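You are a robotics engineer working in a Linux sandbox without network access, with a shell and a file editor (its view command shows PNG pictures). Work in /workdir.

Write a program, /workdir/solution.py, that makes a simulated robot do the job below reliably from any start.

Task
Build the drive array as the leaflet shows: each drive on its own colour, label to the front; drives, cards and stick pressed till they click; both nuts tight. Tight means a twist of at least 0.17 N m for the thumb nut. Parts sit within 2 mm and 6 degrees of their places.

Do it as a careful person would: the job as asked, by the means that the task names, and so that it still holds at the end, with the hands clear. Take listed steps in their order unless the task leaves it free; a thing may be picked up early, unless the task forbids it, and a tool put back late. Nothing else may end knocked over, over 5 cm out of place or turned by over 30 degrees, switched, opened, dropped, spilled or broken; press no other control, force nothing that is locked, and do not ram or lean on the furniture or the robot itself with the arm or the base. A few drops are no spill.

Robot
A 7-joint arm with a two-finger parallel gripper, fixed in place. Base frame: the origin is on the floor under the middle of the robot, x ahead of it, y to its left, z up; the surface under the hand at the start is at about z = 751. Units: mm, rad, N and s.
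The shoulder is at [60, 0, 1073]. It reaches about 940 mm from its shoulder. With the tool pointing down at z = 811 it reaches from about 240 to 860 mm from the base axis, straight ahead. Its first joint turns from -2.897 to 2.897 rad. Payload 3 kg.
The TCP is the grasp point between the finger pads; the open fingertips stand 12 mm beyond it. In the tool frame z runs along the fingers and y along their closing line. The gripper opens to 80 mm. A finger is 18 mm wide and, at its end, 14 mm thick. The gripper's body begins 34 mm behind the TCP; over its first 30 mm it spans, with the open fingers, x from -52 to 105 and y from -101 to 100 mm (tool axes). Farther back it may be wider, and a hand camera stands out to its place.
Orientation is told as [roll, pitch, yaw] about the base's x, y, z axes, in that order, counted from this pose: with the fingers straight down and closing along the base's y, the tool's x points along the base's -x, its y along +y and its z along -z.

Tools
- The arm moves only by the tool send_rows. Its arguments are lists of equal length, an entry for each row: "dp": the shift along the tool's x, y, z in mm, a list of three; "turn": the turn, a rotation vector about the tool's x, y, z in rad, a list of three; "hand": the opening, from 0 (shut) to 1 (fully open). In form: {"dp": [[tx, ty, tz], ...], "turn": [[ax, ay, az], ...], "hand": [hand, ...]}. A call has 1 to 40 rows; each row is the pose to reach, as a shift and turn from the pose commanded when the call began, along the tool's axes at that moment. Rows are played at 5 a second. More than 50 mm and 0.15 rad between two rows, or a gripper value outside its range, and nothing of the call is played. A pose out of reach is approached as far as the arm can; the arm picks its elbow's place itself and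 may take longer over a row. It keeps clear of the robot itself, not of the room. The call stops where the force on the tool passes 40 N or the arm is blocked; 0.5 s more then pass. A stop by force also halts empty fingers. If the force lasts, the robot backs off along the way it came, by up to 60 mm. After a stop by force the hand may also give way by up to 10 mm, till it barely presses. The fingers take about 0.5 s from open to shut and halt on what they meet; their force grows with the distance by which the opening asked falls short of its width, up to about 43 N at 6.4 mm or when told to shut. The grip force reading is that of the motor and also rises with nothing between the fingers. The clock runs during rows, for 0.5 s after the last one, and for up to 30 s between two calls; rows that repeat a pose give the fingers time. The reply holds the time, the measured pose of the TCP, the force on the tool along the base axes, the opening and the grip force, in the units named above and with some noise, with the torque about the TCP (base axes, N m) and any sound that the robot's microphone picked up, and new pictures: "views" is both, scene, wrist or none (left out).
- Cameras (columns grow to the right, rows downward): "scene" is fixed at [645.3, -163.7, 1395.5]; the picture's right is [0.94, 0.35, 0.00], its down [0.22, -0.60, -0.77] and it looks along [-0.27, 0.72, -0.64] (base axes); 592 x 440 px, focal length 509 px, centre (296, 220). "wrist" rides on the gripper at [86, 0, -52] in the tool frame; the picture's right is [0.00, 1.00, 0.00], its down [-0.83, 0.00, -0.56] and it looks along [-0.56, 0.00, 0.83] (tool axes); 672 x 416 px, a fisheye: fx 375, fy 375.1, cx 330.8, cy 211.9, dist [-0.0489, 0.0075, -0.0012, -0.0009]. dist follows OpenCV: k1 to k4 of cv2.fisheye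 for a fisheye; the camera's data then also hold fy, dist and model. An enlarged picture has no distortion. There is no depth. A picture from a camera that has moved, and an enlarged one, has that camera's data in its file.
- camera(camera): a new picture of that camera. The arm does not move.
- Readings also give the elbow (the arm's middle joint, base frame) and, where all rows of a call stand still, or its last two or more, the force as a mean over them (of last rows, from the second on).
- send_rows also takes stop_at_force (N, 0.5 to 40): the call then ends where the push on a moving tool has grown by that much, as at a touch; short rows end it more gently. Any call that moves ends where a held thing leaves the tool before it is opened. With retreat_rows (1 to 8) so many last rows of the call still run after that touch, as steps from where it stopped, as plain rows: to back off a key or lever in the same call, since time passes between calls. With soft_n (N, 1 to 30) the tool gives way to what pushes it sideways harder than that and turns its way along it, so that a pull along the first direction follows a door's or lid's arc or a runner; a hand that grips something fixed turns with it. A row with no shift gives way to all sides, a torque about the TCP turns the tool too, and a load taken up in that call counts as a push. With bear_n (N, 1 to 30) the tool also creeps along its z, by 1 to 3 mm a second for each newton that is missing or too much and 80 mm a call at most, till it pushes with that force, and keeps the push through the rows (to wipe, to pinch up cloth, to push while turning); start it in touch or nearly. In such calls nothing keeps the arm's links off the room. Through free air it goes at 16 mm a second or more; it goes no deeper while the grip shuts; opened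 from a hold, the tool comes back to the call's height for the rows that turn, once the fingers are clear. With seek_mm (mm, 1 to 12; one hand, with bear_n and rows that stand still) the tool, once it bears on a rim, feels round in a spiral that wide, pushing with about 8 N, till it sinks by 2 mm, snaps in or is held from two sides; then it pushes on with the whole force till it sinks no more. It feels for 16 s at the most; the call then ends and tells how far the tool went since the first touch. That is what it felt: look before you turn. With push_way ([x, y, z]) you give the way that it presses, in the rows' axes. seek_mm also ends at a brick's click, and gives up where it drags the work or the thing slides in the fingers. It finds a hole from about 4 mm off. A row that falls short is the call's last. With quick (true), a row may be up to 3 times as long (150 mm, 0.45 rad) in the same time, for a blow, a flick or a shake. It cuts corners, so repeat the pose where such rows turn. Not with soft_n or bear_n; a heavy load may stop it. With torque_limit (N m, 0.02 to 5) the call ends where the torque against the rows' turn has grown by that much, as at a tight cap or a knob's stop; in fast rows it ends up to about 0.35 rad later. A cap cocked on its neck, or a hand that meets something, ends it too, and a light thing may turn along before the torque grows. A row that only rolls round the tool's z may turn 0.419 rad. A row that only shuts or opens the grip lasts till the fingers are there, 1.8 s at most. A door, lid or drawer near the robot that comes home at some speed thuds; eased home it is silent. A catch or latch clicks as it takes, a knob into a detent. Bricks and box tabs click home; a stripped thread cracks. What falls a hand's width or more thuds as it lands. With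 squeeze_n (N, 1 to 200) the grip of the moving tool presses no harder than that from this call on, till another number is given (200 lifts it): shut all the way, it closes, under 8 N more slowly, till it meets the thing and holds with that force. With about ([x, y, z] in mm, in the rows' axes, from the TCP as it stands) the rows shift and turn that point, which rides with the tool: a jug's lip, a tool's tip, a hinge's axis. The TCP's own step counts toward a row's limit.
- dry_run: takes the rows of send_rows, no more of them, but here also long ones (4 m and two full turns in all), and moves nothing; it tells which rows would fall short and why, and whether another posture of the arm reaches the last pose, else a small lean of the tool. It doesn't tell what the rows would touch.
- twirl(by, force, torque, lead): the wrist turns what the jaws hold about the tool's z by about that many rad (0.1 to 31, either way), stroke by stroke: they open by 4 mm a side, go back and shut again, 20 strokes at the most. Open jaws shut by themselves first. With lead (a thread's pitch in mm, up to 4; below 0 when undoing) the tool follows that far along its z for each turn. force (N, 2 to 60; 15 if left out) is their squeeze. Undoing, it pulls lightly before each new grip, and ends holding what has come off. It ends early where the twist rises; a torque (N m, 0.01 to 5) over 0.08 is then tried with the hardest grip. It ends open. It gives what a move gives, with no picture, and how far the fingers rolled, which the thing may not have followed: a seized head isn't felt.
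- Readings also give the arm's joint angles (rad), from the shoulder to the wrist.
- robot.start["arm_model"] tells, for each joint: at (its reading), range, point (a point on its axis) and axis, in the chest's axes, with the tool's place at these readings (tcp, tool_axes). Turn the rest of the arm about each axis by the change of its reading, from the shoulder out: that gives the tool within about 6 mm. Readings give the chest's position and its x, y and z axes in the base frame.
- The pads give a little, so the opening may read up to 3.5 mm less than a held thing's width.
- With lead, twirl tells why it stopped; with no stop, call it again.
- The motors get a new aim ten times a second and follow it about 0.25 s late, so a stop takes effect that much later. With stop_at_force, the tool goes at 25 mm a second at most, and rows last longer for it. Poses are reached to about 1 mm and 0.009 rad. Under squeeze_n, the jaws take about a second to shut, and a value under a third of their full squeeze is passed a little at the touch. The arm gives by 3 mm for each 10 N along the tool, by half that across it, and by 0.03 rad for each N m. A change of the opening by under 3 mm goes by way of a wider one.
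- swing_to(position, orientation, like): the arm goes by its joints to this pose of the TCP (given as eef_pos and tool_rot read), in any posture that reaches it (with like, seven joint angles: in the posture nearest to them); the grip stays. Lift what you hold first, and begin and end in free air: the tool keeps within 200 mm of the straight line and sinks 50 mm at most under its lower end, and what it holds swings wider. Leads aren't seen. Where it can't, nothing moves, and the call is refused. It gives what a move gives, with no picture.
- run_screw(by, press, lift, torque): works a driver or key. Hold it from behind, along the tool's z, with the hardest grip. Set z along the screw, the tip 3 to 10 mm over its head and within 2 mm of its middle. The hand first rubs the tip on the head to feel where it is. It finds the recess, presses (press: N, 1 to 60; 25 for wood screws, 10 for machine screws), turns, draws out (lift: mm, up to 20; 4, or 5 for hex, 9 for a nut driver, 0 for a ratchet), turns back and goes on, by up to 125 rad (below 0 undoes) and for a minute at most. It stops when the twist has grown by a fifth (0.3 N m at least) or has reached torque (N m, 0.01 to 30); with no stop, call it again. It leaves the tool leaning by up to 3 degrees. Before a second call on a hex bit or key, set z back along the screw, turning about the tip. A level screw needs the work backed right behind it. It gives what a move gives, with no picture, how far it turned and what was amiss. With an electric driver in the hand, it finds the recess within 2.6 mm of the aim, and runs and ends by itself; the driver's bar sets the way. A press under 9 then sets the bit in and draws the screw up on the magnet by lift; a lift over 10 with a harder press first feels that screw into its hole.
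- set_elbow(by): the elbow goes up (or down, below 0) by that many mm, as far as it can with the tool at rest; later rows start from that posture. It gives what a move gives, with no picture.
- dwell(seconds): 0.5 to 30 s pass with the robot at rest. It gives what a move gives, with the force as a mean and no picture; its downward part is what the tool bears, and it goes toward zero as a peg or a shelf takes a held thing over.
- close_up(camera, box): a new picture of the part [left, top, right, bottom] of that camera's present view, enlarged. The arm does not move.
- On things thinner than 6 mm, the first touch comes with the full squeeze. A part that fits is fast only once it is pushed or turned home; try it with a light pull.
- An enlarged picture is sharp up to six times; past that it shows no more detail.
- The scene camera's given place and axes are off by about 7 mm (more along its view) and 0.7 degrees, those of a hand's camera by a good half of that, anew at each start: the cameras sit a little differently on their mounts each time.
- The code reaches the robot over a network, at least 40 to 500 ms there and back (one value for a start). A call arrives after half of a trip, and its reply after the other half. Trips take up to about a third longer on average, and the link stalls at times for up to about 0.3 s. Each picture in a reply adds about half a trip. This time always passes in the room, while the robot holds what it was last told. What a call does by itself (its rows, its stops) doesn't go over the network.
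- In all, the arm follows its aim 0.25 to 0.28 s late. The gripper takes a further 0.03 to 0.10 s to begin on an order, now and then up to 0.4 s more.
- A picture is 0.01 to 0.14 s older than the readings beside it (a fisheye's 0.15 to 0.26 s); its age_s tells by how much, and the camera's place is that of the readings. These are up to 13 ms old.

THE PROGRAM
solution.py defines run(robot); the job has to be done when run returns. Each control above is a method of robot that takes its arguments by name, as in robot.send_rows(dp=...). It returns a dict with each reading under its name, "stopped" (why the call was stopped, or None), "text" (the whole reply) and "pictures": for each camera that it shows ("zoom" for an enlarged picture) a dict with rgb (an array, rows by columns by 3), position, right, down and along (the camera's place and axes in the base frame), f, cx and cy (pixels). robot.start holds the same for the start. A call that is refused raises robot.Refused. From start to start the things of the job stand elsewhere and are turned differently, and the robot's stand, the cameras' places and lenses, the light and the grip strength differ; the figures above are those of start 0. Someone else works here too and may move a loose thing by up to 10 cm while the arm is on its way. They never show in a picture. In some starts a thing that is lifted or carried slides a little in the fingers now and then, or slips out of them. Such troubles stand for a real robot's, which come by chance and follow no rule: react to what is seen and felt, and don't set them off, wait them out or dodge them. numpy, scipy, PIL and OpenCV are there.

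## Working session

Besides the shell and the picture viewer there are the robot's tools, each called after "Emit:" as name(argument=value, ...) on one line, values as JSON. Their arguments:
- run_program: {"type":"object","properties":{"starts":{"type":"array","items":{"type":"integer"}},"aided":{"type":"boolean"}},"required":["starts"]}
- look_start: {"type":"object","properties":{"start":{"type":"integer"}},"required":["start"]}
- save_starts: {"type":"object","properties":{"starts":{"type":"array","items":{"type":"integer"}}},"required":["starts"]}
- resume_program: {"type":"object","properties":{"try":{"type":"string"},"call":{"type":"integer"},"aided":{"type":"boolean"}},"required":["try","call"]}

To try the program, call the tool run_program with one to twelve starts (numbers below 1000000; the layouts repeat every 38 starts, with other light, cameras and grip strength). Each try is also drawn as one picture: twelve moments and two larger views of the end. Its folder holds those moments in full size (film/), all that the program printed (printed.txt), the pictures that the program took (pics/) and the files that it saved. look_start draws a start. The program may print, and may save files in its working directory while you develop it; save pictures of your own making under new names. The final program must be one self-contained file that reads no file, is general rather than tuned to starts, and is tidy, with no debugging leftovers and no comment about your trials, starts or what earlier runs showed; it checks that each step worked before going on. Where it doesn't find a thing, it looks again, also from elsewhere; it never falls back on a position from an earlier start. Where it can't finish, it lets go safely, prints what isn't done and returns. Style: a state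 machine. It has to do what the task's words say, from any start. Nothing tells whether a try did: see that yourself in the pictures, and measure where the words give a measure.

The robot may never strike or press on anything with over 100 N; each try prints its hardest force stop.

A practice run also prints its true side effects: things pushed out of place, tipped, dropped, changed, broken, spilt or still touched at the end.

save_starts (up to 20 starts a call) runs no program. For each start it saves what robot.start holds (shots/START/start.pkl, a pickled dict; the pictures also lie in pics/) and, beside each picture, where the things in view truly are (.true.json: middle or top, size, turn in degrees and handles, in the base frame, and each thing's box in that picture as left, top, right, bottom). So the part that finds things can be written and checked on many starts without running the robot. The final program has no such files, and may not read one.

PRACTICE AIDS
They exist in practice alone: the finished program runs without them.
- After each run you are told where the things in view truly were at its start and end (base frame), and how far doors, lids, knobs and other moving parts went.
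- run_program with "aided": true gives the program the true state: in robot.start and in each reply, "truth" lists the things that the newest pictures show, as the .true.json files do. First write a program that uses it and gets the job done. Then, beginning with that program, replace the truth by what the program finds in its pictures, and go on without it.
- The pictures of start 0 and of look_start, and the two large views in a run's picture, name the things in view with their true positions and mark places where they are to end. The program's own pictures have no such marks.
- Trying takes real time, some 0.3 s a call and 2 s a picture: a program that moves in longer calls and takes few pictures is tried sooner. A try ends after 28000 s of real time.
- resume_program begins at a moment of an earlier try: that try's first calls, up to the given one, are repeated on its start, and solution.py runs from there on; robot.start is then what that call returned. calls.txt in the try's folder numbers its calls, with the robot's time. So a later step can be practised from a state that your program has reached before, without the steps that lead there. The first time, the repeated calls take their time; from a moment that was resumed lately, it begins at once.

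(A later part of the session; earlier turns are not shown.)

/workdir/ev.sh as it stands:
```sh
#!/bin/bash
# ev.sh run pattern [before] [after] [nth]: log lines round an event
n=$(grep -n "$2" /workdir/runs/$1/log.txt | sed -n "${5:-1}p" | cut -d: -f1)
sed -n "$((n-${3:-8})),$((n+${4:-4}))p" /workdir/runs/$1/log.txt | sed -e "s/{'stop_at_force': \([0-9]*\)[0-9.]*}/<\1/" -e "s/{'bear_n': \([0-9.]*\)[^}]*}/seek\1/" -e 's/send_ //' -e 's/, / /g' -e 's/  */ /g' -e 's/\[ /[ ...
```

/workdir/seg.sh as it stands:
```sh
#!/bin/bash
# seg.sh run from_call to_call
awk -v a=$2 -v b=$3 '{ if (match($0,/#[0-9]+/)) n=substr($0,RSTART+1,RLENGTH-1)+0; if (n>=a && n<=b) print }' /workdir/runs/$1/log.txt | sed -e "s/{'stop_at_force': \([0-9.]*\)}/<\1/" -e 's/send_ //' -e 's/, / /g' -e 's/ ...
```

```bash
cd /workdir && cat src/30_vision.py
```

```text
# ----------------------------------------------------------------------------- pictures and fitting

CAMERA_PLACE = np.array([86.39, 0.0, -52.1])
CAMERA_AXES = np.array([[0, 1, 0], [-0.8269, 0, -0.5624], [-0.5624, 0, 0.8269]])


class Picture:
    """A picture with its camera, which sits on `carrier`; screens: (solids, pose) of the robot."""

    def __init__(self, data, carrier, mount, screens):
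        self.rgb = np.asarray(data['rgb'])
        self.size = np.array(self.rgb.shape[1::-1])
        self.f = np.array([data['f'], data.get('fy', data['f'])])
        self.centre = np.array([data['cx'], data['cy']]) - 0.5
        self.dist = data.get('dist') if data.get('model') == 'fisheye' else None
        self.given = np.array(data['position'], float), np.array([data[k] for k in ('right', 'down', 'along')], float)
        self.carrier, self.screens = carrier, screens
        self.cast = np.zeros(3, np.float32)
        self.correct(mount)

    def tone(self):
        return cv2.GaussianBlur(np.sqrt(np.float32(self.rgb) + 4), (0, 0), 0.8)

    def correct(self, mount):
        """mount: how the camera truly sits, as shift (mm) and turn (mrad) in the carrier's axes."""
        R = self.carrier[:3, :3]
        self.eye = self.given[0] + R @ mount[:3]
        self.axes = self.given[1] @ rot(R @ mount[3:] / 1000).T

    def project(self, points):
        return self.pixels((points - self.eye) @ self.axes.T)

    def pixels(self, v):
        if self.dist is None:
            return v[..., :2] / np.maximum(v[..., 2:], 1e-3) * self.f + self.centre
        r = np.linalg.norm(v[..., :2], axis=-1, keepdims=True) + 1e-9
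        a = np.minimum(np.arctan2(r, v[..., 2:]), 1.4)
        return v[..., :2] / r * a * np.polyval([*self.dist[::-1], 1], a * a) * self.f + self.centre

    def inside(self, pixels, border=2):
        return ((pixels > border) & (pixels < self.size - 1 - border)).all(-1)

    def unhidden(self, points, others=()):
        """Which points are hidden neither by the robot nor by the (model, pose) pairs."""
        return ~hidden_by(self.screens + [(m.solids, T) for m, T in others], self.eye, points)

    def shows(self, points, others=()):
        return self.inside(self.project(points)) & self.unhidden(points, others)

    def past_robot(self):
        """For each pixel, 1 where the robot does not cover it."""
        free = np.ones(self.rgb.shape[:2], np.uint8)
        for solids, pose in self.screens:
            for solid in solids:
                v = (apply(pose, solid.middle + (solid.vertices() - solid.middle) * 1.25) - self.eye) @ self.axes.T
                if v[:, 2].min() > 5:
                    cv2.fillConvexPoly(free, cv2.convexHull(np.int32(np.clip(self.pixels(v), -3000, 3000))), 0)
        return free


def finger_solids(opening, sides=(-1, 1)):
    """From the pad up: width, inner and outer face, and the span along the tool's z."""
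    steps = [(18.4, 0, 13.8, -6, 12), (19, 3, 17, -10, -6), (20, 6, 19.8, -15, -10),
             (20.5, 8, 23, -21, -15), (21, 9, 25.5, -34, -21)]
    return [Solid(width, outer - inner, z0, z1, 0, side * (opening + inner + outer) / 2)
            for side in sides for width, inner, outer, z0, z1 in steps]


def sample(image, pixels):
    grid = np.float32(pixels).reshape(len(pixels), -1, 2)
    values = cv2.remap(image, grid[..., 0], grid[..., 1], cv2.INTER_LINEAR, borderMode=cv2.BORDER_REPLICATE)
    return values.reshape(pixels.shape[:-1] + image.shape[2:])


class Edges:
    """A model's edge pieces in one picture, with the strength of the colour step across each."""
    STEP = 0.5

    def __init__(self, picture, model, pose, reach, others=(), floor=-1.0):
        points, spans = model.seen_edges(apply(inverse(pose), picture.eye))
        world = apply(pose, points)
        pixel = picture.project(world)
        along = picture.project(apply(pose, points + spans / 2)) - picture.project(apply(pose, points - spans / 2))
        length = np.linalg.norm(along, axis=1)
        keep = picture.inside(pixel, 5) & picture.unhidden(world, others) & (points[:, 2] > floor) & (length > 1)
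        self.picture, self.points, self.pixel = picture, points[keep], pixel[keep]
        self.normal = unit(along[keep])[:, ::-1] * [1, -1]
        self.scale = picture.f[0] / np.linalg.norm(world[keep] - picture.eye, axis=1)
        self.weight = np.minimum(length[keep] / self.scale / model.step, 1.0)
        if not keep.any():
            self.offsets, self.strength = np.zeros(3), np.zeros((0, 3))
            return
        n = int(np.clip(reach * self.scale.mean(), 3, 90) / self.STEP)
        self.offsets = np.arange(-n, n + 1) * self.STEP
        across = np.arange(-n - 2, n + 3) * self.STEP
        grid = (self.pixel[:, None, None] + self.normal[:, None, None] * across[None, :, None, None]
                + along[keep][:, None, None] * np.linspace(-0.4, 0.4, 7)[None, None, :, None])
        profile = sample(picture.tone, grid).mean(2)
        self.strength = np.linalg.norm(profile[:, 4:] - profile[:, :-4], axis=-1)

    def shift(self, pose):
        """How far, in pixels, each piece lies from where it was sampled."""
        return ((self.picture.project(apply(pose, self.points)) - self.pixel) * self.normal).sum(1)

    def merit(self, blur):
        """Strength from 0 to 1, only where it peaks, spread over blur pixels."""
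        s = np.float32(self.strength)
        crisp = np.maximum(s - cv2.blur(s, (25, 1), borderType=cv2.BORDER_REPLICATE) * 0.8, 0)
        width = 2 * int(blur / self.STEP / 2) + 1
        spread = cv2.dilate(crisp / (crisp + 0.35), np.ones((1, width), np.uint8))
        return cv2.GaussianBlur(spread, (0, 0), sigmaX=0.5 + width / 4, sigmaY=0.01)

    def match(self, window):
        """Picks the likeliest step within about window mm of each piece."""
        s = self.strength
        peak = np.zeros(s.shape, bool)
        peak[:, 1:-1] = (s[:, 1:-1] > s[:, :-2]) & (s[:, 1:-1] >= s[:, 2:])
        near = np.exp(-0.5 * (self.offsets / np.maximum(window * self.scale, 1.2)[:, None]) ** 2)
        value = peak * s / (s + 0.5) * near
        row, k = np.arange(len(s)), np.clip(value.argmax(1), 1, s.shape[1] - 2)
        a, b, c = s[row, k - 1], s[row, k], s[row, k + 1]
        self.found = self.offsets[k] + self.STEP * np.clip(0.5 * (a - c) / np.minimum(a - 2 * b + c, -1e-6), -1, 1)
        self.trust = (value[row, k] > 0.02) * np.clip((b - 0.08) / 0.5, 0, 1)

    def misfit(self, pose):
        return (self.shift(pose) - self.found) / self.scale


Fit = namedtuple('Fit', 'pose quality edges spread')


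def twisted(pose, basis, x, pivot):
    """The pose moved by x along basis (rows: shift and turn about the pivot, in the model's axes)."""
    twist = x @ basis
    R = rot(twist[3:])
    return pose @ frame(twist[:3] + pivot - R @ pivot, R)


def slopes(edges, pose, basis, pivot):
    return np.stack([edges.shift(twisted(pose, basis, x, pivot)) - edges.shift(pose)
                     for x in np.eye(len(basis)) * 0.01], 1) * 100


def search(sets, pose, basis, pivot, limits):
    """The best of a grid of moves along the first rows of basis."""
    step = max(0.35, np.prod(2 * np.array(limits)) ** (1 / len(limits)) / 9000 ** (1 / len(limits)))
    grid = np.array(list(itertools.product(*[spaced(-v, v, step) for v in limits])))
    basis = basis[:len(limits)]
    score = -0.03 * ((grid / limits) ** 2).sum(1) * sum(e.weight.sum() for e in sets) / 3
    for e in sets:
        merit = e.merit(step * e.scale.mean())
        k = np.rint((grid @ slopes(e, pose, basis, pivot).T - e.offsets[0]) / e.STEP).astype(int)
        score += merit[np.arange(len(merit)), np.clip(k, 0, merit.shape[1] - 1)] @ e.weight
    return twisted(pose, basis, grid[score.argmax()], pivot), step


def fit(pictures, model, pose, basis, limits, doubt, pivot=None, others=(), floor=-1.0):
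    """Fits a model to pictures, starting from pose.

    basis: the ways it may move, each scaled to move its edges by about 1 mm.  The first
    len(limits) ways are searched that far; doubt tells how far each way is expected to be off.
    """
    pivot = model.middle if pivot is None else pivot

    def gather(at, reach):
        sets = [Edges(p, model, at, reach, others, floor) for p in pictures]
        return [e for e in sets if len(e.points)]

    while len(limits):
        sets = gather(pose, 1.2 * np.linalg.norm(limits) + 1)
        if not sets:
            break
        pose, step = search(sets, pose, basis, pivot, limits)
        limits = [min(v, 2.5 * step) for v in limits] if step > 0.6 else ()
    start, x = pose, np.zeros(len(basis))
    for window in (0.7, 0.5, 0.35, 0.3):
        sets = gather(pose, 3 * window)
        if not sets:
            return Fit(pose, 0.0, [], np.full(len(basis), 99.0))
        for e in sets:
            e.match(window)
        J = np.vstack([slopes(e, pose, basis, pivot) / e.scale[:, None] for e in sets])
        r = np.concatenate([e.misfit(pose) for e in sets])
        tolerance = np.concatenate([np.maximum(0.6 * window, 0.6 / e.scale) for e in sets])
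        w = np.concatenate([e.weight * e.trust for e in sets])
        prior, dx = np.diag(1 / np.square(doubt)), np.zeros(len(basis))
        for _ in range(4):
            agree = 1 / (1 + ((r + J @ dx) / tolerance) ** 2) ** 2
            H = J.T * (w * agree / 0.3 ** 2) @ J + prior
            dx = -np.linalg.solve(H, J.T @ (w * agree / 0.3 ** 2 * r) + prior @ x)
        x += dx
        pose = twisted(start, basis, x, pivot)
    good = np.abs(r + J @ dx) < 2 * tolerance
    quality = w[good].sum() / max(sum(e.weight.sum() for e in sets), 4.0)
    return Fit(pose, quality, sets, np.sqrt(np.diag(np.linalg.inv(H))))


def refit(pictures, found, model, basis, pivot=None, others=()):
    """The fit, bettered by searching all six ways of the basis, three at a time."""
    for order in ([3, 4, 5, 0, 1, 2], [0, 1, 2, 3, 4, 5], [2, 4, 5, 0, 1, 3]):
        tried = fit(pictures, model, found.pose, basis[order], [2] * 3, [1.5] * 6, pivot, others)
        found = max(found, tried, key=lambda f: f.quality)
    return found


def free_basis(model, R=np.eye(3)):
    """Shift along x and y, turn about z; then shift along z, turn about x and about y; R: the model's turn."""
    return np.kron(np.diag([1, 1 / model.radius]), R)[[0, 1, 5, 2, 3, 4]]


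def evidence(found, chance=0.55):
    """By how many edge pieces those that were seen exceed the share that chance may give."""
    return (found.quality - chance) * sum(e.weight.sum() for e in found.edges)


def calibrate(sights, start, fits, doubt):
    """How a camera sits (see Picture.correct) and where the models are, as far as each is in doubt.

    sights: (picture, model) pairs, with all models at the pose `start`; fits: of those models to those pictures.
    """
    basis, doubt = free_basis(MODELS['chassis']), np.array(doubt)
    sets = [e for f in fits for e in f.edges]

    def posed(x):
        for picture, _ in sights:
            picture.correct(x[:6])
        return twisted(start, basis, x[6:], np.zeros(3))

    def misfit(x):
        pose = posed(x)
        return np.concatenate([e.misfit(pose) * np.sqrt(e.weight * e.trust) for e in sets] + [0.2 * x / doubt])

    x = np.zeros(12)
    for window, loss, scale in ((0.6, 'soft_l1', 0.5), (0.4, 'cauchy', 0.2), (0.3, 'cauchy', 0.15)):
        x = least_squares(misfit, x, loss=loss, f_scale=scale, x_scale=doubt).x
        pose = posed(x)
        sets = [e for e in (Edges(*sight, pose, 3 * window) for sight in sights) if len(e.points)]
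        for e in sets:
            e.match(window)
    return x[:6], pose, np.median(np.abs(np.concatenate([e.misfit(pose)[e.trust > 0.5] for e in sets])))
```

```bash
cd /workdir && ./seg.sh 040_start80 535 640 | head -60; echo ......; ./seg.sh 040_start80 930 1100 | head -70
```

```text
#535 pick (1525s)
 #536 3 F [0.06 0.11 -0.2] o 73.9 
 #537 8 F [0.11 -0.1 0.27] o 73.9 
 #542 3 F [-0.61 1.05 1.92] o 59.2 
#542 lift (1529s)
 HELD #543 lift white dust filter [-0.4 -0.1 1.2 0. -0.4]
 fit 75 held filter q0.68 [26 18] d [0.4 -0.2 0.2] r[-0.2 -0.3 0.] nom q0.68 [0.4 -0.2 0.2] SURE s0.30
 #548 6 F [-0.03 -0.01 0.07] o 65.5 heard: thud
DROPPED dust filter rise 157.3 tilt0.00 search
#548 search (1540s)
 fit 76 chassis q0.80 [231 178 270 105 237 16 20] d [0.6 -0.4 0.] r[0. -0. -0.1] 77 76 76 80 s0.04
 at dust filter [598.8 233. 757.1] r[-0.6 -0.4 -61.] 
 at orange stick [526. 217.2 757.5] r[-1.8 0.8 -56.9] 
 at fan [491.5 128.5 751.1] r[0. -0.4 -172.] 
 at first comb [108.9 706.8 751.1] r[-0.1 0.2 -54.9] 
 at second comb [193.2 777.7 751.] r[-0.2 0.2 25.9] 
 at first sleeve [300.6 361. 751.8] r[0.2 -0.6 139.] 
 at second sleeve [274.6 711. 751.3] r[-0. -0.1 135.2] 
 at green drive [324.8 650.4 757.7] r[-0.5 0.5 136.2] 
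 at blue drive [282. 605.1 757.8] r[-1.6 -0.7 -45.3] 2.0
 at yellow drive [260.6 587.9 758.] r[0.4 0.6 -44.8] 2.56
 at red drive [301.9 628.7 757.7] r[-0.5 0.4 -46.4] 1.0
 at top plate [128. 546. 751.7] r[-1. 0.7 -158.7] 
 at first thumb nut [534.7 495.9 751.] r[1.6 2.3 131.7] 
 at second thumb nut [388.7 205.4 751.3] r[0.1 -2.3 127.3] 
#569 choose (1612s)
#569 locate dust filter (1619s)
 fit 77 study filter q0.72 [78 78 78] d [-2. -32.6 30.8] r[-89.7 2.9 3.5] -> mid [595.4 234. 788.] z[-0.06 -0. 1.] s0.09
 fit 78 loose filter q0.87 [58] d [0.7 1.8 0.] r[-0.4 -0.5 -0.3] s0.45
 fit 79 loose filter q0.85 [58 48] d [0.6 -0. -0.2] r[-0.1 -0.5 -0.1] s0.36
 fit 80 loose filter q0.82 [48] d [-0. -0.1 -0.] r[-0.2 -0.1 -0.3] s0.46
 plan 0.1 w60 lean0 pad [0. 0. 36.] [73.7 67.7] True z14 
#585 pick (1689s)
 #586 3 F [-0.23 0.04 0.13] o 73.6 
 #587 8 F [-0.11 0.11 -0.06] o 73.6 
 #592 3 F [0.03 0.19 0.18] o 59.3 
#592 lift (1694s)
 HELD #593 lift white dust filter [1.6 0.3 -0. 0. 0.]
 fit 81 held filter q0.71 [42 20] d [3.5 0.2 -4.2] r[0.2 -2.6 0.1] nom q0.40 [-0.2 -0.2 -0.3] SURE s0.22
#596 carry (1700s)
 HELD #598 carry white dust filter [1.5 0.4 0.5 2. -0.2]
#598 examine (1709s)
 fit 82 held filter q0.63 [42 24] d [5.3 0. -2.8] r[0. -6.6 -0.2] nom q0.16 [0. 0. 0.] s0.31
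#601 align (1720s)
 fit 83 chassis q0.21 [10 516] d [0. 0. 0.] r[0. 0. 0.] 23 28 21 NOT s0.16
 fit 84 chassis q0.32 [508] d [0. 0. 0.] r[0. 0. 0.] 22 26 31 NOT s0.17
 fit 85 chassis q0.20 [514] d [0. 0. 0.] r[0. 0. 0.] 28 29 20 NOT s0.09
TROUBLE dust filter: the chassis is not where it was
#610 carry (1747s)
#611 examine (1751s)
 fit 86 held filter q0.64 [44 23] d [4.9 -0.1 -2.3] r[-1.3 -7.2 -1.] nom q0.15 [0.1 -0.1 0.] s0.24
#614 align (1760s)
 fit 87 chassis q0.22 [10 512] d [0. 0. 0.] r[0. 0. 0.] 25 29 21 NOT s0.18
 fit 88 chassis q0.29 [512] d [0. 0. 0.] r[0. 0. 0.] 25 27 29 NOT s0.17
 fit 89 chassis q0.20 [511] d [0. 0. 0.] r[0. 0. 0.] 28 29 20 NOT s0.08
TROUBLE dust filter: the chassis is not where it was
#623 carry (1785s)
#624 examine (1790s)
 fit 90 held filter q0.60 [26 23] d [4.4 -0.2 -1.9] r[-0.2 -3.7 -0.2] nom q0.15 [0.2 0.2 -0.1] s0.36
#627 align (1797s)
......
 #930 3 F [0.13 0.0 0.19] o 74.3 
 #931 8 F [0.04 0.19 0.15] o 74.3 
 TRUTH #936k guide comb [160. 761. 762.] 25.0 90
 #936 3 F [-0.09 -0.17 0.26] o 59.8 
#936 lift (2816s)
 HELD #937 lift guide comb [1.9 0.5 0.1 90. -55.3]
 fit 150 held comb q0.65 [164 111] d [-0.5 1.3 -0.] r[-0. -0.4 -0.3] nom q0.61 [-0.4 0.7 -0.] SURE s0.10
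 HELD #941 carry guide comb [2. 0.2 -0.2 90. -71.3]
 HELD #942 carry guide comb [1.5 0.3 0.2 66. -0.]
 HELD #943 carry guide comb [1.3 -0. 0.4 78. 0.5]
 TRUTH #944 carry guide comb [434. 280. 766.] 14.0 90
 #944 6 F [-0.05 0.19 -0.22] o 65.8 heard: thud
DROPPED second comb swing 0.8 tilt0.00 search
#944 search (2834s)
 fit 151 chassis q0.86 [180 128 234 111 138 31 21] d [0.4 0.2 0.] r[0. -0. -0.] 66 66 66 85 s0.05
 at second comb [426.9 309.1 763.5] r[77.3 -65.9 82.8] 
 at first sleeve [300.6 361. 751.8] r[0.2 -0.6 139.] 
 at second sleeve [274.6 711. 751.3] r[-0. -0.1 135.2] 
 at green drive [324.8 650.4 757.7] r[-0.5 0.5 136.2] 
 at blue drive [282. 605.1 757.8] r[-1.6 -0.7 -45.3] 2.0
 at yellow drive [260.6 587.9 758.] r[0.4 0.6 -44.8] 2.56
 at red drive [301.9 628.7 757.7] r[-0.5 0.4 -46.4] 1.0
 at top plate [128. 546. 751.7] r[-1. 0.7 -158.7] 
 at first thumb nut [534.7 495.9 751.] r[1.6 2.3 131.7] 
 at second thumb nut [388.7 205.4 751.3] r[0.1 -2.3 127.3] 
#966 choose (2923s)
#966 locate second comb (2923s)
 fit 152 study comb q0.75 [213 193 239] d [-0.2 0.1 60.] r[-179.9 0. -0.1] -> mid [433.9 280. 763.5] z[1. 0.08 -0.] s0.05
 fit 153 loose comb q0.93 [223] d [-0.1 0.1 -0.] r[-0.1 -0.2 0.1] s0.09
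 fit 154 loose comb q0.92 [223 169] d [-0.2 -0. 0.] r[-0. 0.1 0.3] s0.06
 fit 155 loose comb q0.94 [169] d [-0.3 0.2 0.1] r[-0. 0. -0.1] s0.16
 plan 9.6 w60 lean90 pad [4. -34.4 30.] [74. 74.] False z7 FALLEN [1. 0.1 -0.]>[1. 0. 0.] 
#982 pick (2981s)
 #983 3 F [-0.03 0.01 0.02] o 73.8 
 #984 8 F [0.0 0.01 -0.02] o 73.8 
 #989 3 F [0.07 0.13 -0.14] o 59.9 
#989 lift (2985s)
 HELD #990 lift guide comb [2.5 0.3 -0.1 90. 2.9]
 fit 156 held comb q0.48 [79 129] d [-0.1 0.4 -0.1] r[-0. -0. 0.] nom q0.48 [-0.1 0.4 -0.1] s0.11
#993 carry (2991s)
 HELD #995 carry guide comb [2.7 0.2 -0.2 90. -84.]
#995 examine (2999s)
 HELD #996 examine guide comb [3.1 0.2 -0.3 90. 88.]
 fit 157 held comb q0.39 [79 151] d [-0.3 0.5 0.] r[-0. 0. 0.] nom q0.39 [-0.3 0.5 0.] s0.16
#998 park (3009s)
 HELD #999 park guide comb [2.8 0.4 0. 90. -33.5]
 #999 swing 0 F [0.6 -0.4 -2.0] o 59.9 rel [174.8 0.4 0.4] r[0.3 0.1 0.3] 
 HELD #1000 park guide comb [2.6 0.8 0.2 90. 46.1]
 #1000 10 <5 F [-0.2 -1.1 -1.6] o 59.9 rel [31. -0.4 2.4] r[-0.1 -0. -0.2] 
 HELD #1001 park guide comb [3. 0.9 -0.1 90. 44.1]
 #1001 4 <3 F [0.7 -0.3 -0.7] o 59.9 rel [13.6 -0.7 -0.9] r[-0.1 -0. -0.2] 
 HELD #1002 park guide comb [2.2 0.4 0. 90. 47.1]
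 #1002 2 <3 F [0.1 -0.5 -0.7] o 59.9 rel [4.4 1.2 -1.4] r[-0.1 -0. -0.2] 
 HELD #1003 park guide comb [2.9 0.6 -0.3 90. 45.1]
 #1003 14 <3 F [-0.1 -0.4 0.5] o 59.9 rel [0.7 1. -1.] r[-0.1 -0. -0.2] STOP
 HELD #1004 park guide comb [1.9 0.6 -0.3 90. -89.9]
 #1004 3 F [-0.03 0.07 0.04] o 73.7 rel [0.7 1. -1.] r[-0.1 -0. -0.2] 
#1005 locate second comb (3026s)
 fit 158 study comb q0.69 [193 241 229] d [-0. 1.2 59.1] r[-179.9 -0. -0.1] -> mid [481.3 115. 759.4] z[1. 0. -0.] s0.05
 fit 159 loose comb q0.88 [223] d [-0. -0.1 0.1] r[0. 0. -0.] s0.10
 fit 160 loose comb q0.88 [239 169] d [0.6 0.2 0.1] r[0. 0. -0.3] s0.05
 fit 161 loose comb q0.96 [169] d [-0.1 -0.3 -0.2] r[0.1 -0.1 0.2] s0.15
 plan 5.1 w60 lean90 pad [4.7 0. 30.] [74. 74.] False z48 FALLEN [1. 0. 0.]>[0. 1. 0.] 
#1023 pick (3071s)
 #1024 3 F [0.02 0.2 -0.26] o 73.8 
 #1025 8 F [-0.09 0.1 0.09] o 73.8 
 #1030 1 <5 F [-1.2 0.5 -0.1] o 73.8 stopped in row 1: the force on the tool passed its limit at 40 N (the readings are from after the stop); the commanded pose is now th
 TRUTH #1031k guide comb [481. 115. 762.] 154.0 90
 #1031 3 F [0.29 -0.23 0.05] o 59.7 
#1031 lift (3074s)
```

```bash
cd /workdir && for s in 75 76 79 80 83; do echo == $s; grep -n "passed 40\|force on the tool\|blocked" runs/040_start$s/log.txt | cut -c1-260 | head -5; done; grep -n "purple battery" runs/040_start75/log.txt | cut -c1-160 | head -20
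```

```text
== 75
433:    #679 send_ 11 {'stop_at_force': 10} t1383 F [-1.8, 0.5, 2.0] Q [0.0, 0.02, 0.0] o 0.2 tcp [ 1.3 34.3 72.7] left 0.7 stopped in row 11: the force on the tool passed its limit at 40 N (the readings are from after the stop); the commanded pose is now the 
== 76
371:    #546 send_ 3 {'bear_n': 10, 'seek_mm': 4, 'push_way': [-0.0, 0.0, 1.0]} t1093 F [-1.0, -1.39, 7.96] Q [0.0, 0.01, 0.02] o 0.1 tcp [ 2.7 32.1 72.8] left 0.8 the tool went since the first touch: [-2.0, 0.9, -1.8] | stopped in row 3: the force on the tool
== 79
242:    #369 send_ 1 {'stop_at_force': 5} t778 F [0.8, -0.3, 0.5] Q [-0.03, 0.0, 0.0] o 73.9  stopped in row 1: the force on the tool passed its limit at 40 N (the readings are from after the stop); the commanded pose is now the measured one
== 80
560:TROUBLE first comb: the arm was stopped on its way (stopped in row 10: the force on the tool changed by as much as was asked; the commanded pose now lies on the row's line, as far along as the tool got)
574:TROUBLE first comb: the arm was stopped on its way (stopped in row 10: the force on the tool changed by as much as was asked; the commanded pose now lies on the row's line, as far along as the tool got)
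588:TROUBLE first comb: the arm was stopped on its way (stopped in row 10: the force on the tool changed by as much as was asked; the commanded pose now lies on the row's line, as far along as the tool got)
602:TROUBLE first comb: the arm was stopped on its way (stopped in row 10: the force on the tool changed by as much as was asked; the commanded pose now lies on the row's line, as far along as the tool got)
616:TROUBLE first comb: the arm was stopped on its way (stopped in row 10: the force on the tool changed by as much as was asked; the commanded pose now lies on the row's line, as far along as the tool got)
== 83
93:    #162 send_ 1 {'stop_at_force': 5} t310 F [0.5, -0.2, -0.2] Q [-0.02, -0.02, -0.01] o 50.5  stopped in row 1: the force on the tool passed its limit at 40 N (the readings are from after the stop); the commanded pose is now the measured one
4:   at purple battery [351.6 160.8 751.5] r[  -1.9   -1.1 -160. ] 
22:#54 pic21 locate purple battery (397s)
34:DROPPED purple battery rise 59.5 tilt0.26 search
37:   at purple battery [352.6 161.7 752. ] r[  -0.8    0.9 -160. ] 
55:#96 pic32 locate purple battery (520s)
```

```bash
cd /workdir && ls runs/040_start80 | grep -v "^fit\|^snap\|^wide" ; grep -n "TRUTH.*chassis" runs/040_start*/log.txt | cut -c1-160; ./ev.sh 040_start80 "the arm was stopped" 14 6 1; tail -5 runs/040_start80/printed.txt
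```

```text
calls.txt
film
film.png
log.txt
pics
printed.txt
solution.py
 #795 5 F [-0.05 0.02 -0.14] o 20.0 
 #796 5 {'squeeze_n': 200} F [-0.03 -0.03 0.12] o 19.5 
#796 lift (2340s)
 HELD #797 lift guide comb [2.7 4.9 0.4 0. -0.2]
 fit 127 held comb q0.49 [26 35] d [-0. 3.9 0.1] r[0.1 0. 0.] nom q0.30 [-0.5 0.3 0.1] s0.35
#800 carry (2346s)
#802 examine (2355s)
 fit 128 held comb q0.40 [26 109] d [-0.4 3.9 0.] r[0. 0.1 -0.3] nom q0.26 [0.7 0.1 -0.2] s0.23
#805 park (2361s)
 HELD #806 park guide comb [2.4 4.5 0.1 38. 0.2]
 #806 swing 0 F [-0.7 -0.1 -1.2] o 19.5 rel [31.2 -11.6 222.6] r[16.7 -42.3 -113.2] 
 HELD #807 park guide comb [2.4 5.4 -0.2 0. 0.1]
 #807 swing 0 F [-1.1 0.4 -0.7] o 19.5 rel [0.2 -0.2 184.5] r[0.1 -0.1 -0.1] 
 #808 11 <5 F [-0.2 1.0 1.4] o 19.5 rel [1.1 -0.6 60.3] r[0.2 -0.1 -0.1] STOP
TROUBLE first comb: the arm was stopped on its way (stopped in row 10: the force on the tool changed by as much as was asked
#808 recover (2374s)
#809 carry (2375s)
 HELD #811 carry guide comb [2.2 5.3 -0.1 38. 0.1]
 HELD #812 carry guide comb [2.8 4.8 -0.1 0. -0.1]
#812 examine (2384s)
 fit 129 chassis q0.50 [251] d [-11.1 16.3 0.] r[-0. 0. 1.1] 41 47 54 49 s0.08
first sleeve: the hand has no room for it
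first sleeve: the hand has no room for it
first sleeve: the hand has no room for it
Not done: first sleeve, second sleeve, green drive, blue drive, yellow drive, red drive, top plate, first thumb nut, second thumb nut
done 5 real 3769s
```

```bash
cd /workdir && W=230 ./ev.sh 040_start83 "passed its limit" 8 4 1; W=230 ./ev.sh 040_start79 "passed its limit" 8 4 1;  W=230 ./ev.sh 040_start76 "passed its limit" 18 4 1; grep -n "TRUTH.*battery" runs/040_start75/log.txt | cut -c1-160
```

```text
 fit 12 study battery q0.93 [110 74 110] d [-0.4 -0.6 0.] r[2.2 0.8 179.2] -> mid [419.9 -85.1 760.9] z[1. -0. 0.01] s0.20
 fit 13 loose battery q0.79 [110] d [0.2 0.1 0.3] r[0. -0.4 0.1] s0.11
 fit 14 loose battery q0.87 [110 78] d [0. 0.1 -0.1] r[0. -0. -0.3] s0.08
 fit 15 loose battery q0.97 [78] d [0.1 0.2 -0.1] r[-0.2 -0. -0.1] s0.12
 plan 6.1 w42 lean90 pad [-2.8 5.1 21.] [51. 56.] False z9 FALLEN [-1. -0. -0.]>[-1. 0. 0.] 
#155 pick (696s)
 #156 3 F [-0.02 0.18 0.02] o 50.5 
 #157 8 F [-0.04 -0.03 0.08] o 50.5 
 #162 1 <5 F [0.5 -0.2 -0.2] o 50.5 stopped in row 1: the force on the tool passed its limit at 40 N (the readings are from after the stop)
 TRUTH #163k purple cache battery [420. -85. 761.] -34.0 90
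 #163 3 F [-0.05 0.21 0.01] o 41.7 
#163 lift (704s)
 HELD #164 lift purple cache battery [0.1 0.2 -0.6 90. -6.3]
 fit 41 study filter q0.90 [64 78 78] d [0.4 -29.2 30.8] r[-90.3 -0.3 0.3] -> mid [387.4 306.2 754.8] z[1. 0. 0.01] s0.13
 fit 42 loose filter q0.79 [78] d [-0.3 -0.2 -0.2] r[0. 0.2 0.2] s0.11
 fit 43 loose filter q0.86 [78 64] d [0.1 0.1 0.1] r[0. -0.3 -0.1] s0.05
 fit 44 loose filter q0.99 [64] d [0. 0. 0.1] r[-0. -0.1 -0.] s0.08
 plan 7.0 w60 lean83 pad [-7.7 0. 55.] [73.7 73.7] False z3 FALLEN [-1. 0. 0.]>[-1. 0. 0.] 
#362 pick (1266s)
 #363 3 F [0.05 -0.03 0.0] o 73.9 
 #364 8 F [-0.22 -0.21 0.12] o 73.9 
 #369 1 <5 F [0.8 -0.3 0.5] o 73.9 stopped in row 1: the force on the tool passed its limit at 40 N (the readings are from after the stop)
 TRUTH #370k white dust filter [387. 307. 755.] 43.0 90
 #370 3 F [0.1 0.11 -0.12] o 58.8 
#370 lift (1271s)
 HELD #371 lift white dust filter [0. -0.5 -0.2 90. -13.1]
 #521 3 F [0.19 0.39 -1.05] o 19.6 rel [-0.6 -0.5 16.4] r[-0.9 -0.6 -0.1] 
 #522 3 <5 F [-0.3 -0.4 -2.0] o 19.6 rel [-0.9 -0.5 13.2] r[-0.9 -0.5 0.] STOP
 #523 3 seek5.36 F [-0.4 0.03 3.35] o 19.7 rel [-0.4 -1.2 3.4] r[-1.2 -0.3 0.6] went: [-0.5 -0.1 -0.1]
 #524 4 <5 F [1.7 3.9 0.5] o 19.6 rel [-0.5 -1.2 3.5] r[-1.2 -0. 0.6] STOP
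 #525 3 seek5.36 F [-0.68 1.08 4.21] o 19.7 rel [-0.1 -0.9 3.4] r[-1.3 -0.8 1.8] went: [0.5 0.3 0.0] | stopped in row 3: it sank and bears again or is held from two sides
#525 release (1489s)
#527 check (1494s)
 fit 72 seated comb q0.47 [90 52] d [-0. -0.3 2.8] r[-1. -0.4 -0.2] 30 46 30 23 24 s0.29
 fit 73 chassis q0.97 [249] d [0.7 -0.5 -0.] r[-0. 0. 0.1] 82 83 82 97 s0.05
 fit 74 seated comb q0.97 [174 184] d [0. -0.4 2.2] r[-0.9 -0.6 0.6] 97 96 96 47 41 s0.20
#538 press (1513s)
 #539 3 F [-0.09 -0.03 0.15] o 0.1 tcp [4.8 -20.3 185.3] left 113.3 
 #540 swing 0 F [-0.2 -0.6 0.3] o 0.1 tcp [2.2 33.1 173.3] left 101.3 
 #541 6 <5 F [-0.1 -1.3 -0.5] o 0.1 tcp [2.2 31.7 94.7] left 22.7 
 #542 2 <5 F [-0.3 0.0 -1.2] o 0.1 tcp [2.7 33.7 87.] left 15.0 
 #543 2 <5 F [0.1 -0.1 0.4] o 0.1 tcp [2.4 34.3 79.6] left 7.6 
 #544 8 <10 F [-1.2 -0.9 3.9] o 0.1 tcp [2.4 34.2 74.8] left 2.8 
 #545 3 <6 F [0.3 0.0 1.0] o 0.1 tcp [2.3 34.3 74.8] left 2.8 STOP
 #546 3 seek10 F [-1.0 -1.39 7.96] o 0.1 tcp [2.7 32.1 72.8] left 0.8 went: [-2.0 0.9 -1.8] | stopped in row 3: the force on the tool passed its limit at 40 N (the readings are from after the stop)
 #547 8 <10 F [0.2 0.0 1.4] o 0.1 tcp [1.9 32.7 72.9] left 0.9 STOP
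#547 check (1532s)
 fit 75 seated comb q0.89 [64 120] d [-0.1 0.1 0.3] r[0.2 -0.1 0.1] 87 88 58 58 s0.27
#551 choose (1537s)
861:    TRUTH #1356 carry purple cache battery [208. 579. 761.] 117.0 90
```

```bash
cd /workdir && grep -n "refined\|^mount" runs/040_start80/log.txt | cut -c1-200 | head; W=200 ./seg.sh 040_start80 440 535 | grep -v "^ #[0-9]* [0-9]* " | head -40; grep -h "refined" runs/040_start*/log.txt | sed 's/  */ /g' | cut -c1-40 | head -70 | paste - - - -
```

```text
3:mount {'wrist': array([-2.91, -0.53,  2.32, -6.4 , -6.54, -3.36]), 'scene': array([ -75.32, 2047.84,  105.55,  328.08,   -0.5 , 3074.56])} chassis [403.6 454.9 751.7] r[ -0.    0.  -46.7] mat [353.1
#441 pick (1298s)
#448 lift (1303s)
 HELD #449 lift purple cache battery [-0.1 -0.3 0.5 0. 0.2]
 fit 58 held battery q0.84 [98 15] d [-0.1 -0. 0.3] r[0.3 0. -0.] nom q0.84 [-0.1 -0. 0.3] SURE s0.20
#452 carry (1308s)
#454 examine (1318s)
 fit 59 held battery q0.58 [98 63] d [-0.1 -0.1 0.3] r[0.3 0. -0.] nom q0.58 [-0.1 -0.1 0.3] s0.20
#457 align (1332s)
 fit 60 chassis q0.92 [234] d [0. -0.2 0.] r[-0. 0. 0.1] 92 90 88 92 s0.08
#461 insert (1346s)
#466 release (1352s)
#468 check (1356s)
 fit 61 seated battery q0.53 [88 77] d [0.6 0.7 1.3] r[0.3 -1.7 -0.4] 43 52 39 38 s0.56
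#472 choose (1360s)
#472 locate red controller card (1360s)
 fit 62 loose card q1.00 [73] d [-0.9 0.6 -0.] r[0.7 -0.1 0.9] s0.35
 fit 63 loose card q0.98 [73 46] d [0.9 0.7 0.5] r[0.7 -0.5 -0.5] s0.24
 fit 64 loose card q0.97 [46] d [0.1 -0.2 -0.] r[0. -0.1 0.] s0.72
 plan 2.2 w2 lean7 pad [0. -41.8 40.] [15.6 9.6] True z14 4.71
#479 pick (1385s)
#486 lift (1390s)
 HELD #487 lift red controller card [-4. 0. -0.3 0. -0.2]
 fit 65 held card q0.60 [38 82] d [0. -1.9 -0.1] r[-1.2 -0. 0.] nom q0.59 [-0.1 -0.1 -0.1] SURE s0.31
#490 carry (1396s)
#492 examine (1404s)
 fit 66 held card q0.36 [38 81] d [-0.5 -4.9 -1.1] r[-6.5 0.4 0.1] nom q0.33 [-0.1 -0. -0.] s0.75
#495 align (1414s)
 fit 67 chassis q0.95 [205] d [-0.2 -0. 0.] r[-0. -0. -0.1] 91 91 91 94 s0.07
#499 insert (1428s)
 HELD #505 insert red controller card [-4.4 0.2 -0.3 2. -0.1]
#505 release (1444s)
#507 check (1448s)
 fit 68 seated card q0.54 [46 88] d [-0.1 0. 7.] r[-0.2 0.4 0.4] 51 51 53 51 47 s0.41
 fit 69 chassis q0.95 [260] d [-0.5 0.2 0.] r[0. 0. -0.1] 88 88 85 95 s0.07
 fit 70 seated card q0.38 [69 88] d [0.2 -0.1 -0.1] r[0. 0. -0.2] 38 36 35 30 26 s0.21
#517 press (1469s)
 #519 swing 0 F [0.3 0.8 -0.2] o 0.0 tcp [-5.6 0.4 173.4] left 97.4 
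 TRUTH #524 press red controller card [351. 510. 798.] -46.0 1
#524 check (1488s)
 fit 71 seated card q0.56 [58 88] d [0.2 0.1 1.2] r[0.2 -0.1 0.3] 55 56 52 39 s0.20
 refined by [-0.3 -0.3 -0.4] [ 4.4 -5.4 	 refined by [ 0.1 -0.2 -0.3] [ 3.8 -6. -	 refined by [-0.8 -0.3 -0.1] [ 4.6 -5.2 	 refined by [-0.1 -0.2 -0.3] [ 4.7 -5.4 
 refined by [-0.1 -0.2 -0.3] [ 4.6 -5.6 	 refined by [-0.1 -0.1 -0.1] [ 4.5 -5.7 	 refined by [ 0.2 -0.2 -0. ] [-3.3 -6.6 	 refined by [ 0.2 -0.3 -0.1] [-3.4 -6.4 
 refined by [0.5 0.1 0.4] [-3.7 -6.3 3.7	 refined by [-0.5 0.1 -0.2] [-2.4 -6.8 3	 refined by [0.1 0.1 0.1] [-2.4 -6.9 3.7	 refined by [-0.2 0.2 -0. ] [-2. -7. 3.6
 refined by [ 0. -0.1 -0.1] [-2. -6.9 3.	 refined by [0.2 0.1 0.1] [-2.1 -6.9 3.7	 refined by [-0.3 -0.4 -0.2] [ 0.7 1.5 1	 refined by [ 0.8 0.2 -0.1] [ 0.8 0.8 0.
 refined by [0.1 0.1 0.1] [ 0.5 0.4 -0.1	 refined by [0.1 0. 0. ] [-0. 0.1 -0.1 -	 refined by [ 1.5 0.1 -0.4] [ 0.5 -2.1 4	 refined by [-0.3 -0.1 -0.1] [ 0.6 -2.1 
 refined by [-0.2 0.2 0.4] [ 1.5 -1.4 3.	 refined by [ 0.4 -0.3 -0.5] [ 1.2 -2. 5	 refined by [-0. 0.3 0.4] [ 1.5 -2.8 3.9	 refined by [-0.1 0. 0.1] [ 1.6 -2.8 3.9
 refined by [-0.4 -0.1 0.1] [ 0.8 -5.6 4	 refined by [-0.7 -0. 0.3] [ 1.5 -5.1 4.	 refined by [0.1 0.1 0.1] [ 1.4 -5.2 3.9	 refined by [-0.5 -0.2 -0.3] [ -5.2 -2.4
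 refined by [-0.3 0.4 -0. ] [ -4.5 -3.1 	 refined by [ 0. -0.1 -0. ] [ -4.4 -2.8 	 refined by [-0.2 -1.2 -0.7] [ 6.9 1.9 4	 refined by [-0.4 -0.3 -0.1] [ 7.5 2.8 5
 refined by [-0.3 -0.3 -0.2] [ 8.1 2.8 5	 refined by [-0.1 0.1 0.1] [ 8.2 2.7 5.6	 refined by [ 0.9 -0.3 -0.3] [ 4.3 2.7 7	 refined by [-0.7 0.3 0.3] [ 4.4 2.7 7. 
 refined by [-0.6 0.4 0.3] [ 4.5 2.6 6.9	 refined by [ 0.1 -0.3 -0.2] [-4. -1.4 5	 refined by [-0.3 0.4 0.3] [-2.2 -2.3 5.	 refined by [0.2 0. 0.1] [-2.9 -2. 5.4 3
 refined by [-0.5 0.3 0. ] [-0.5 -2.9 4.	 refined by [ 0.7 -0.4 -0.1] [-1.1 -2.7 	 refined by [-0.4 1. 0.9] [-2.5 3.2 2.5 	 refined by [-0.1 0.1 0.1] [-2.7 2.7 2. 
 refined by [0.2 0.7 0.4] [-3.5 1.9 1.9 	 refined by [ 0.3 -0.1 -0.2] [-4.2 1.8 2	 refined by [-0.7 -0.3 0.1] [-4. 1.8 2.9	 refined by [-0.2 0. 0.1] [-4. 1.9 2.8 9
 refined by [0.3 0.4 0.5] [ -3.3 0.5 0.8	 refined by [-0.2 0.1 -0. ] [ -3.1 0.5 0	 refined by [-0.2 0.1 0. ] [ -2.8 0.5 1.	 refined by [ 0. -0.2 -0.2] [ -3.4 0.6 1
 refined by [0.3 0.4 0.5] [ -3.7 0.2 1.5	 refined by [-0. 0.4 0.3] [ -3.5 0.1 1.1	 refined by [ 0.4 -0. 0.1] [ -3.6 0.2 1.	 refined by [-0.5 0.6 0.4] [ -3.5 0.1 1.
 refined by [-0.3 2.1 2.8] [-3.5 -9.1 1.	 refined by [-0. 0.3 0.4] [-3.2 -9.1 0.9	 refined by [0.2 0.1 0.2] [-3.2 -9.1 0.8	 refined by [-0.1 -0.1 -0.1] [-3.1 -9.1 
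 refined by [-0. -0.2 -0.2] [-3.1 -9.1 0	 refined by [0.4 0.1 0.2] [-3.1 -9.1 0.9		
```

```bash
cd /workdir && head -22 runs/040_start80/log.txt | cut -c1-250; sed -n 46,60p runs/040_start80/calls.txt | cut -c1-200; ls runs/040_start80/pics | head -50 | tr '\n' ' '; cat showfit.py
```

```text
#0 pic0 orient  (0s)
#27 pic10 survey  (44s)
mount {'wrist': array([-2.91, -0.53,  2.32, -6.4 , -6.54, -3.36]), 'scene': array([ -75.32, 2047.84,  105.55,  328.08,   -0.5 , 3074.56])} chassis [403.6 454.9 751.7] r[ -0.    0.  -46.7] mat [353.1 441.6 751.7] r[  0.   0. 135.]
   at purple battery [353.2 303.  751.4] r[   0.9    1.  -112.1] 
   at memory card [577.3 273.5 757.3] r[ -0.2   0.7 -61.8] 
   at red controller card [535.2 295.8 757.6] r[ -1.9  -0.5 -61.1] 3.71
   at dust filter [601.3 231.7 757.2] r[ -1.1  -2.  -60.7] 
   at orange stick [526.  217.2 757.5] r[ -1.8   0.8 -56.9] 
   at fan [491.5 128.5 751.1] r[   0.    -0.4 -172. ] 
   at first comb [108.9 706.8 751.1] r[ -0.1   0.2 -54.9] 
   at second comb [193.2 777.7 751. ] r[-0.2  0.2 25.9] 
   at first sleeve [300.6 361.  751.8] r[  0.2  -0.6 139. ] 
   at second sleeve [274.6 711.  751.3] r[ -0.   -0.1 135.2] 
   at green drive [324.8 650.4 757.7] r[ -0.5   0.5 136.2] 
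   at blue drive [282.  605.1 757.8] r[ -1.6  -0.7 -45.3] 2.0
   at yellow drive [260.6 587.9 758. ] r[  0.4   0.6 -44.8] 2.56
   at red drive [301.9 628.7 757.7] r[ -0.5   0.4 -46.4] 1.0
   at top plate [128.  546.  751.7] r[  -1.     0.7 -158.7] 
   at first thumb nut [534.7 495.9 751. ] r[  1.6   2.3 131.7] 
   at second thumb nut [388.7 205.4 751.3] r[  0.1  -2.3 127.3] 
#56 pic21 choose  (409s)
#56 pic21 locate memory card (423s)
46 63.6 s send_rows
47 63.7 s camera
48 65.3 s swing_to
49 66.4 s send_rows
50 66.5 s camera
51 100.4 s swing_to
52 101.4 s send_rows
53 101.5 s close_up
54 102.6 s close_up
55 102.8 s close_up
56 104.2 s camera
57 112.5 s swing_to
58 113.5 s send_rows
59 113.6 s close_up
60 116.2 s swing_to
000_scene.json 000_scene.png 000_wrist.json 000_wrist.png 002_wrist.json 002_wrist.png 003_scene.json 003_scene.png 006_zoom.json 006_zoom.png 010_zoom.json 010_zoom.png 013_zoom.json 013_zoom.png 017_zoom.json 017_zoom.png 020_zoom.json 020_zoom.png 024_zoom.json 024_zoom.png 027_zoom.json 027_zoom.png 031_zoom.json 031_zoom.png 034_wrist.json 034_wrist.png 041_wrist.json 041_wrist.png 044_wrist.json 044_wrist.png 048_wrist.json 048_wrist.png 052_wrist.json 052_wrist.png 055_wrist.json 055_wrist.png 059_wrist.json 059_wrist.png 063_zoom.json 063_zoom.png 064_zoom.json 064_zoom.png 065_zoom.json 065_zoom.png 066_scene.json 066_scene.png 070_zoom.json 070_zoom.png 075_zoom.json 075_zoom.png import sys,pickle
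from core import *
from PIL import Image
def load(run,n):
    name,pics,p0,p1=pickle.load(open('runs/%s/fit%03d.pkl'%(run,n),'rb'))[:4]
    out=[]
    for v in pics:
        p=Picture.__new__(Picture); vars(p).update(v); p.rgb=cv2.imdecode(v['jpg'],1); out.append(p)
    return name,out,p0,p1
def overlay(p,model,poses,size=448):
    im=np.uint8(255*(p.rgb/255.)**0.7).copy()
    for pose,col in zip(poses,[(0,255,255),(255,0,255),(255,255,0)]):
        pts,sp=model.seen_edges(apply(inverse(pose),p.eye))
        ok=p.unhidden(apply(pose,pts))
        for a,b in zip(p.project(apply(pose,pts-sp*.25))[ok],p.project(apply(pose,pts+sp*.25))[ok]):
            if np.abs(a).max()<5000 and np.abs(b).max()<5000: cv2.line(im,tuple(np.int32(a*16)),tuple(np.int32(b*16)),col,1,cv2.LINE_AA,4)
    s=size/max(im.shape[:2]); im=cv2.resize(im,None,fx=s,fy=s,interpolation=cv2.INTER_AREA)
    o=np.zeros((size,size,3),np.uint8); o[:im.shape[0],:im.shape[1]]=im; return o
if __name__=='__main__':
    ims=[]; args=sys.argv[2:]; size=448
    if args[-1].startswith('s'): size=int(args.pop()[1:])
    for a in args:
        name,pics,p0,p1=load(sys.argv[1],int(a))
        for p in pics: ims.append(overlay(p,MODELS[name],[p0,p1],size))
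    w=min(len(ims),max(1,1350//size))
    while len(ims)%w: ims.append(ims[0]*0)
    Image.fromarray(np.vstack([np.hstack(ims[i:i+w]) for i in range(0,len(ims),w)])).save('tmp/v.png')
```

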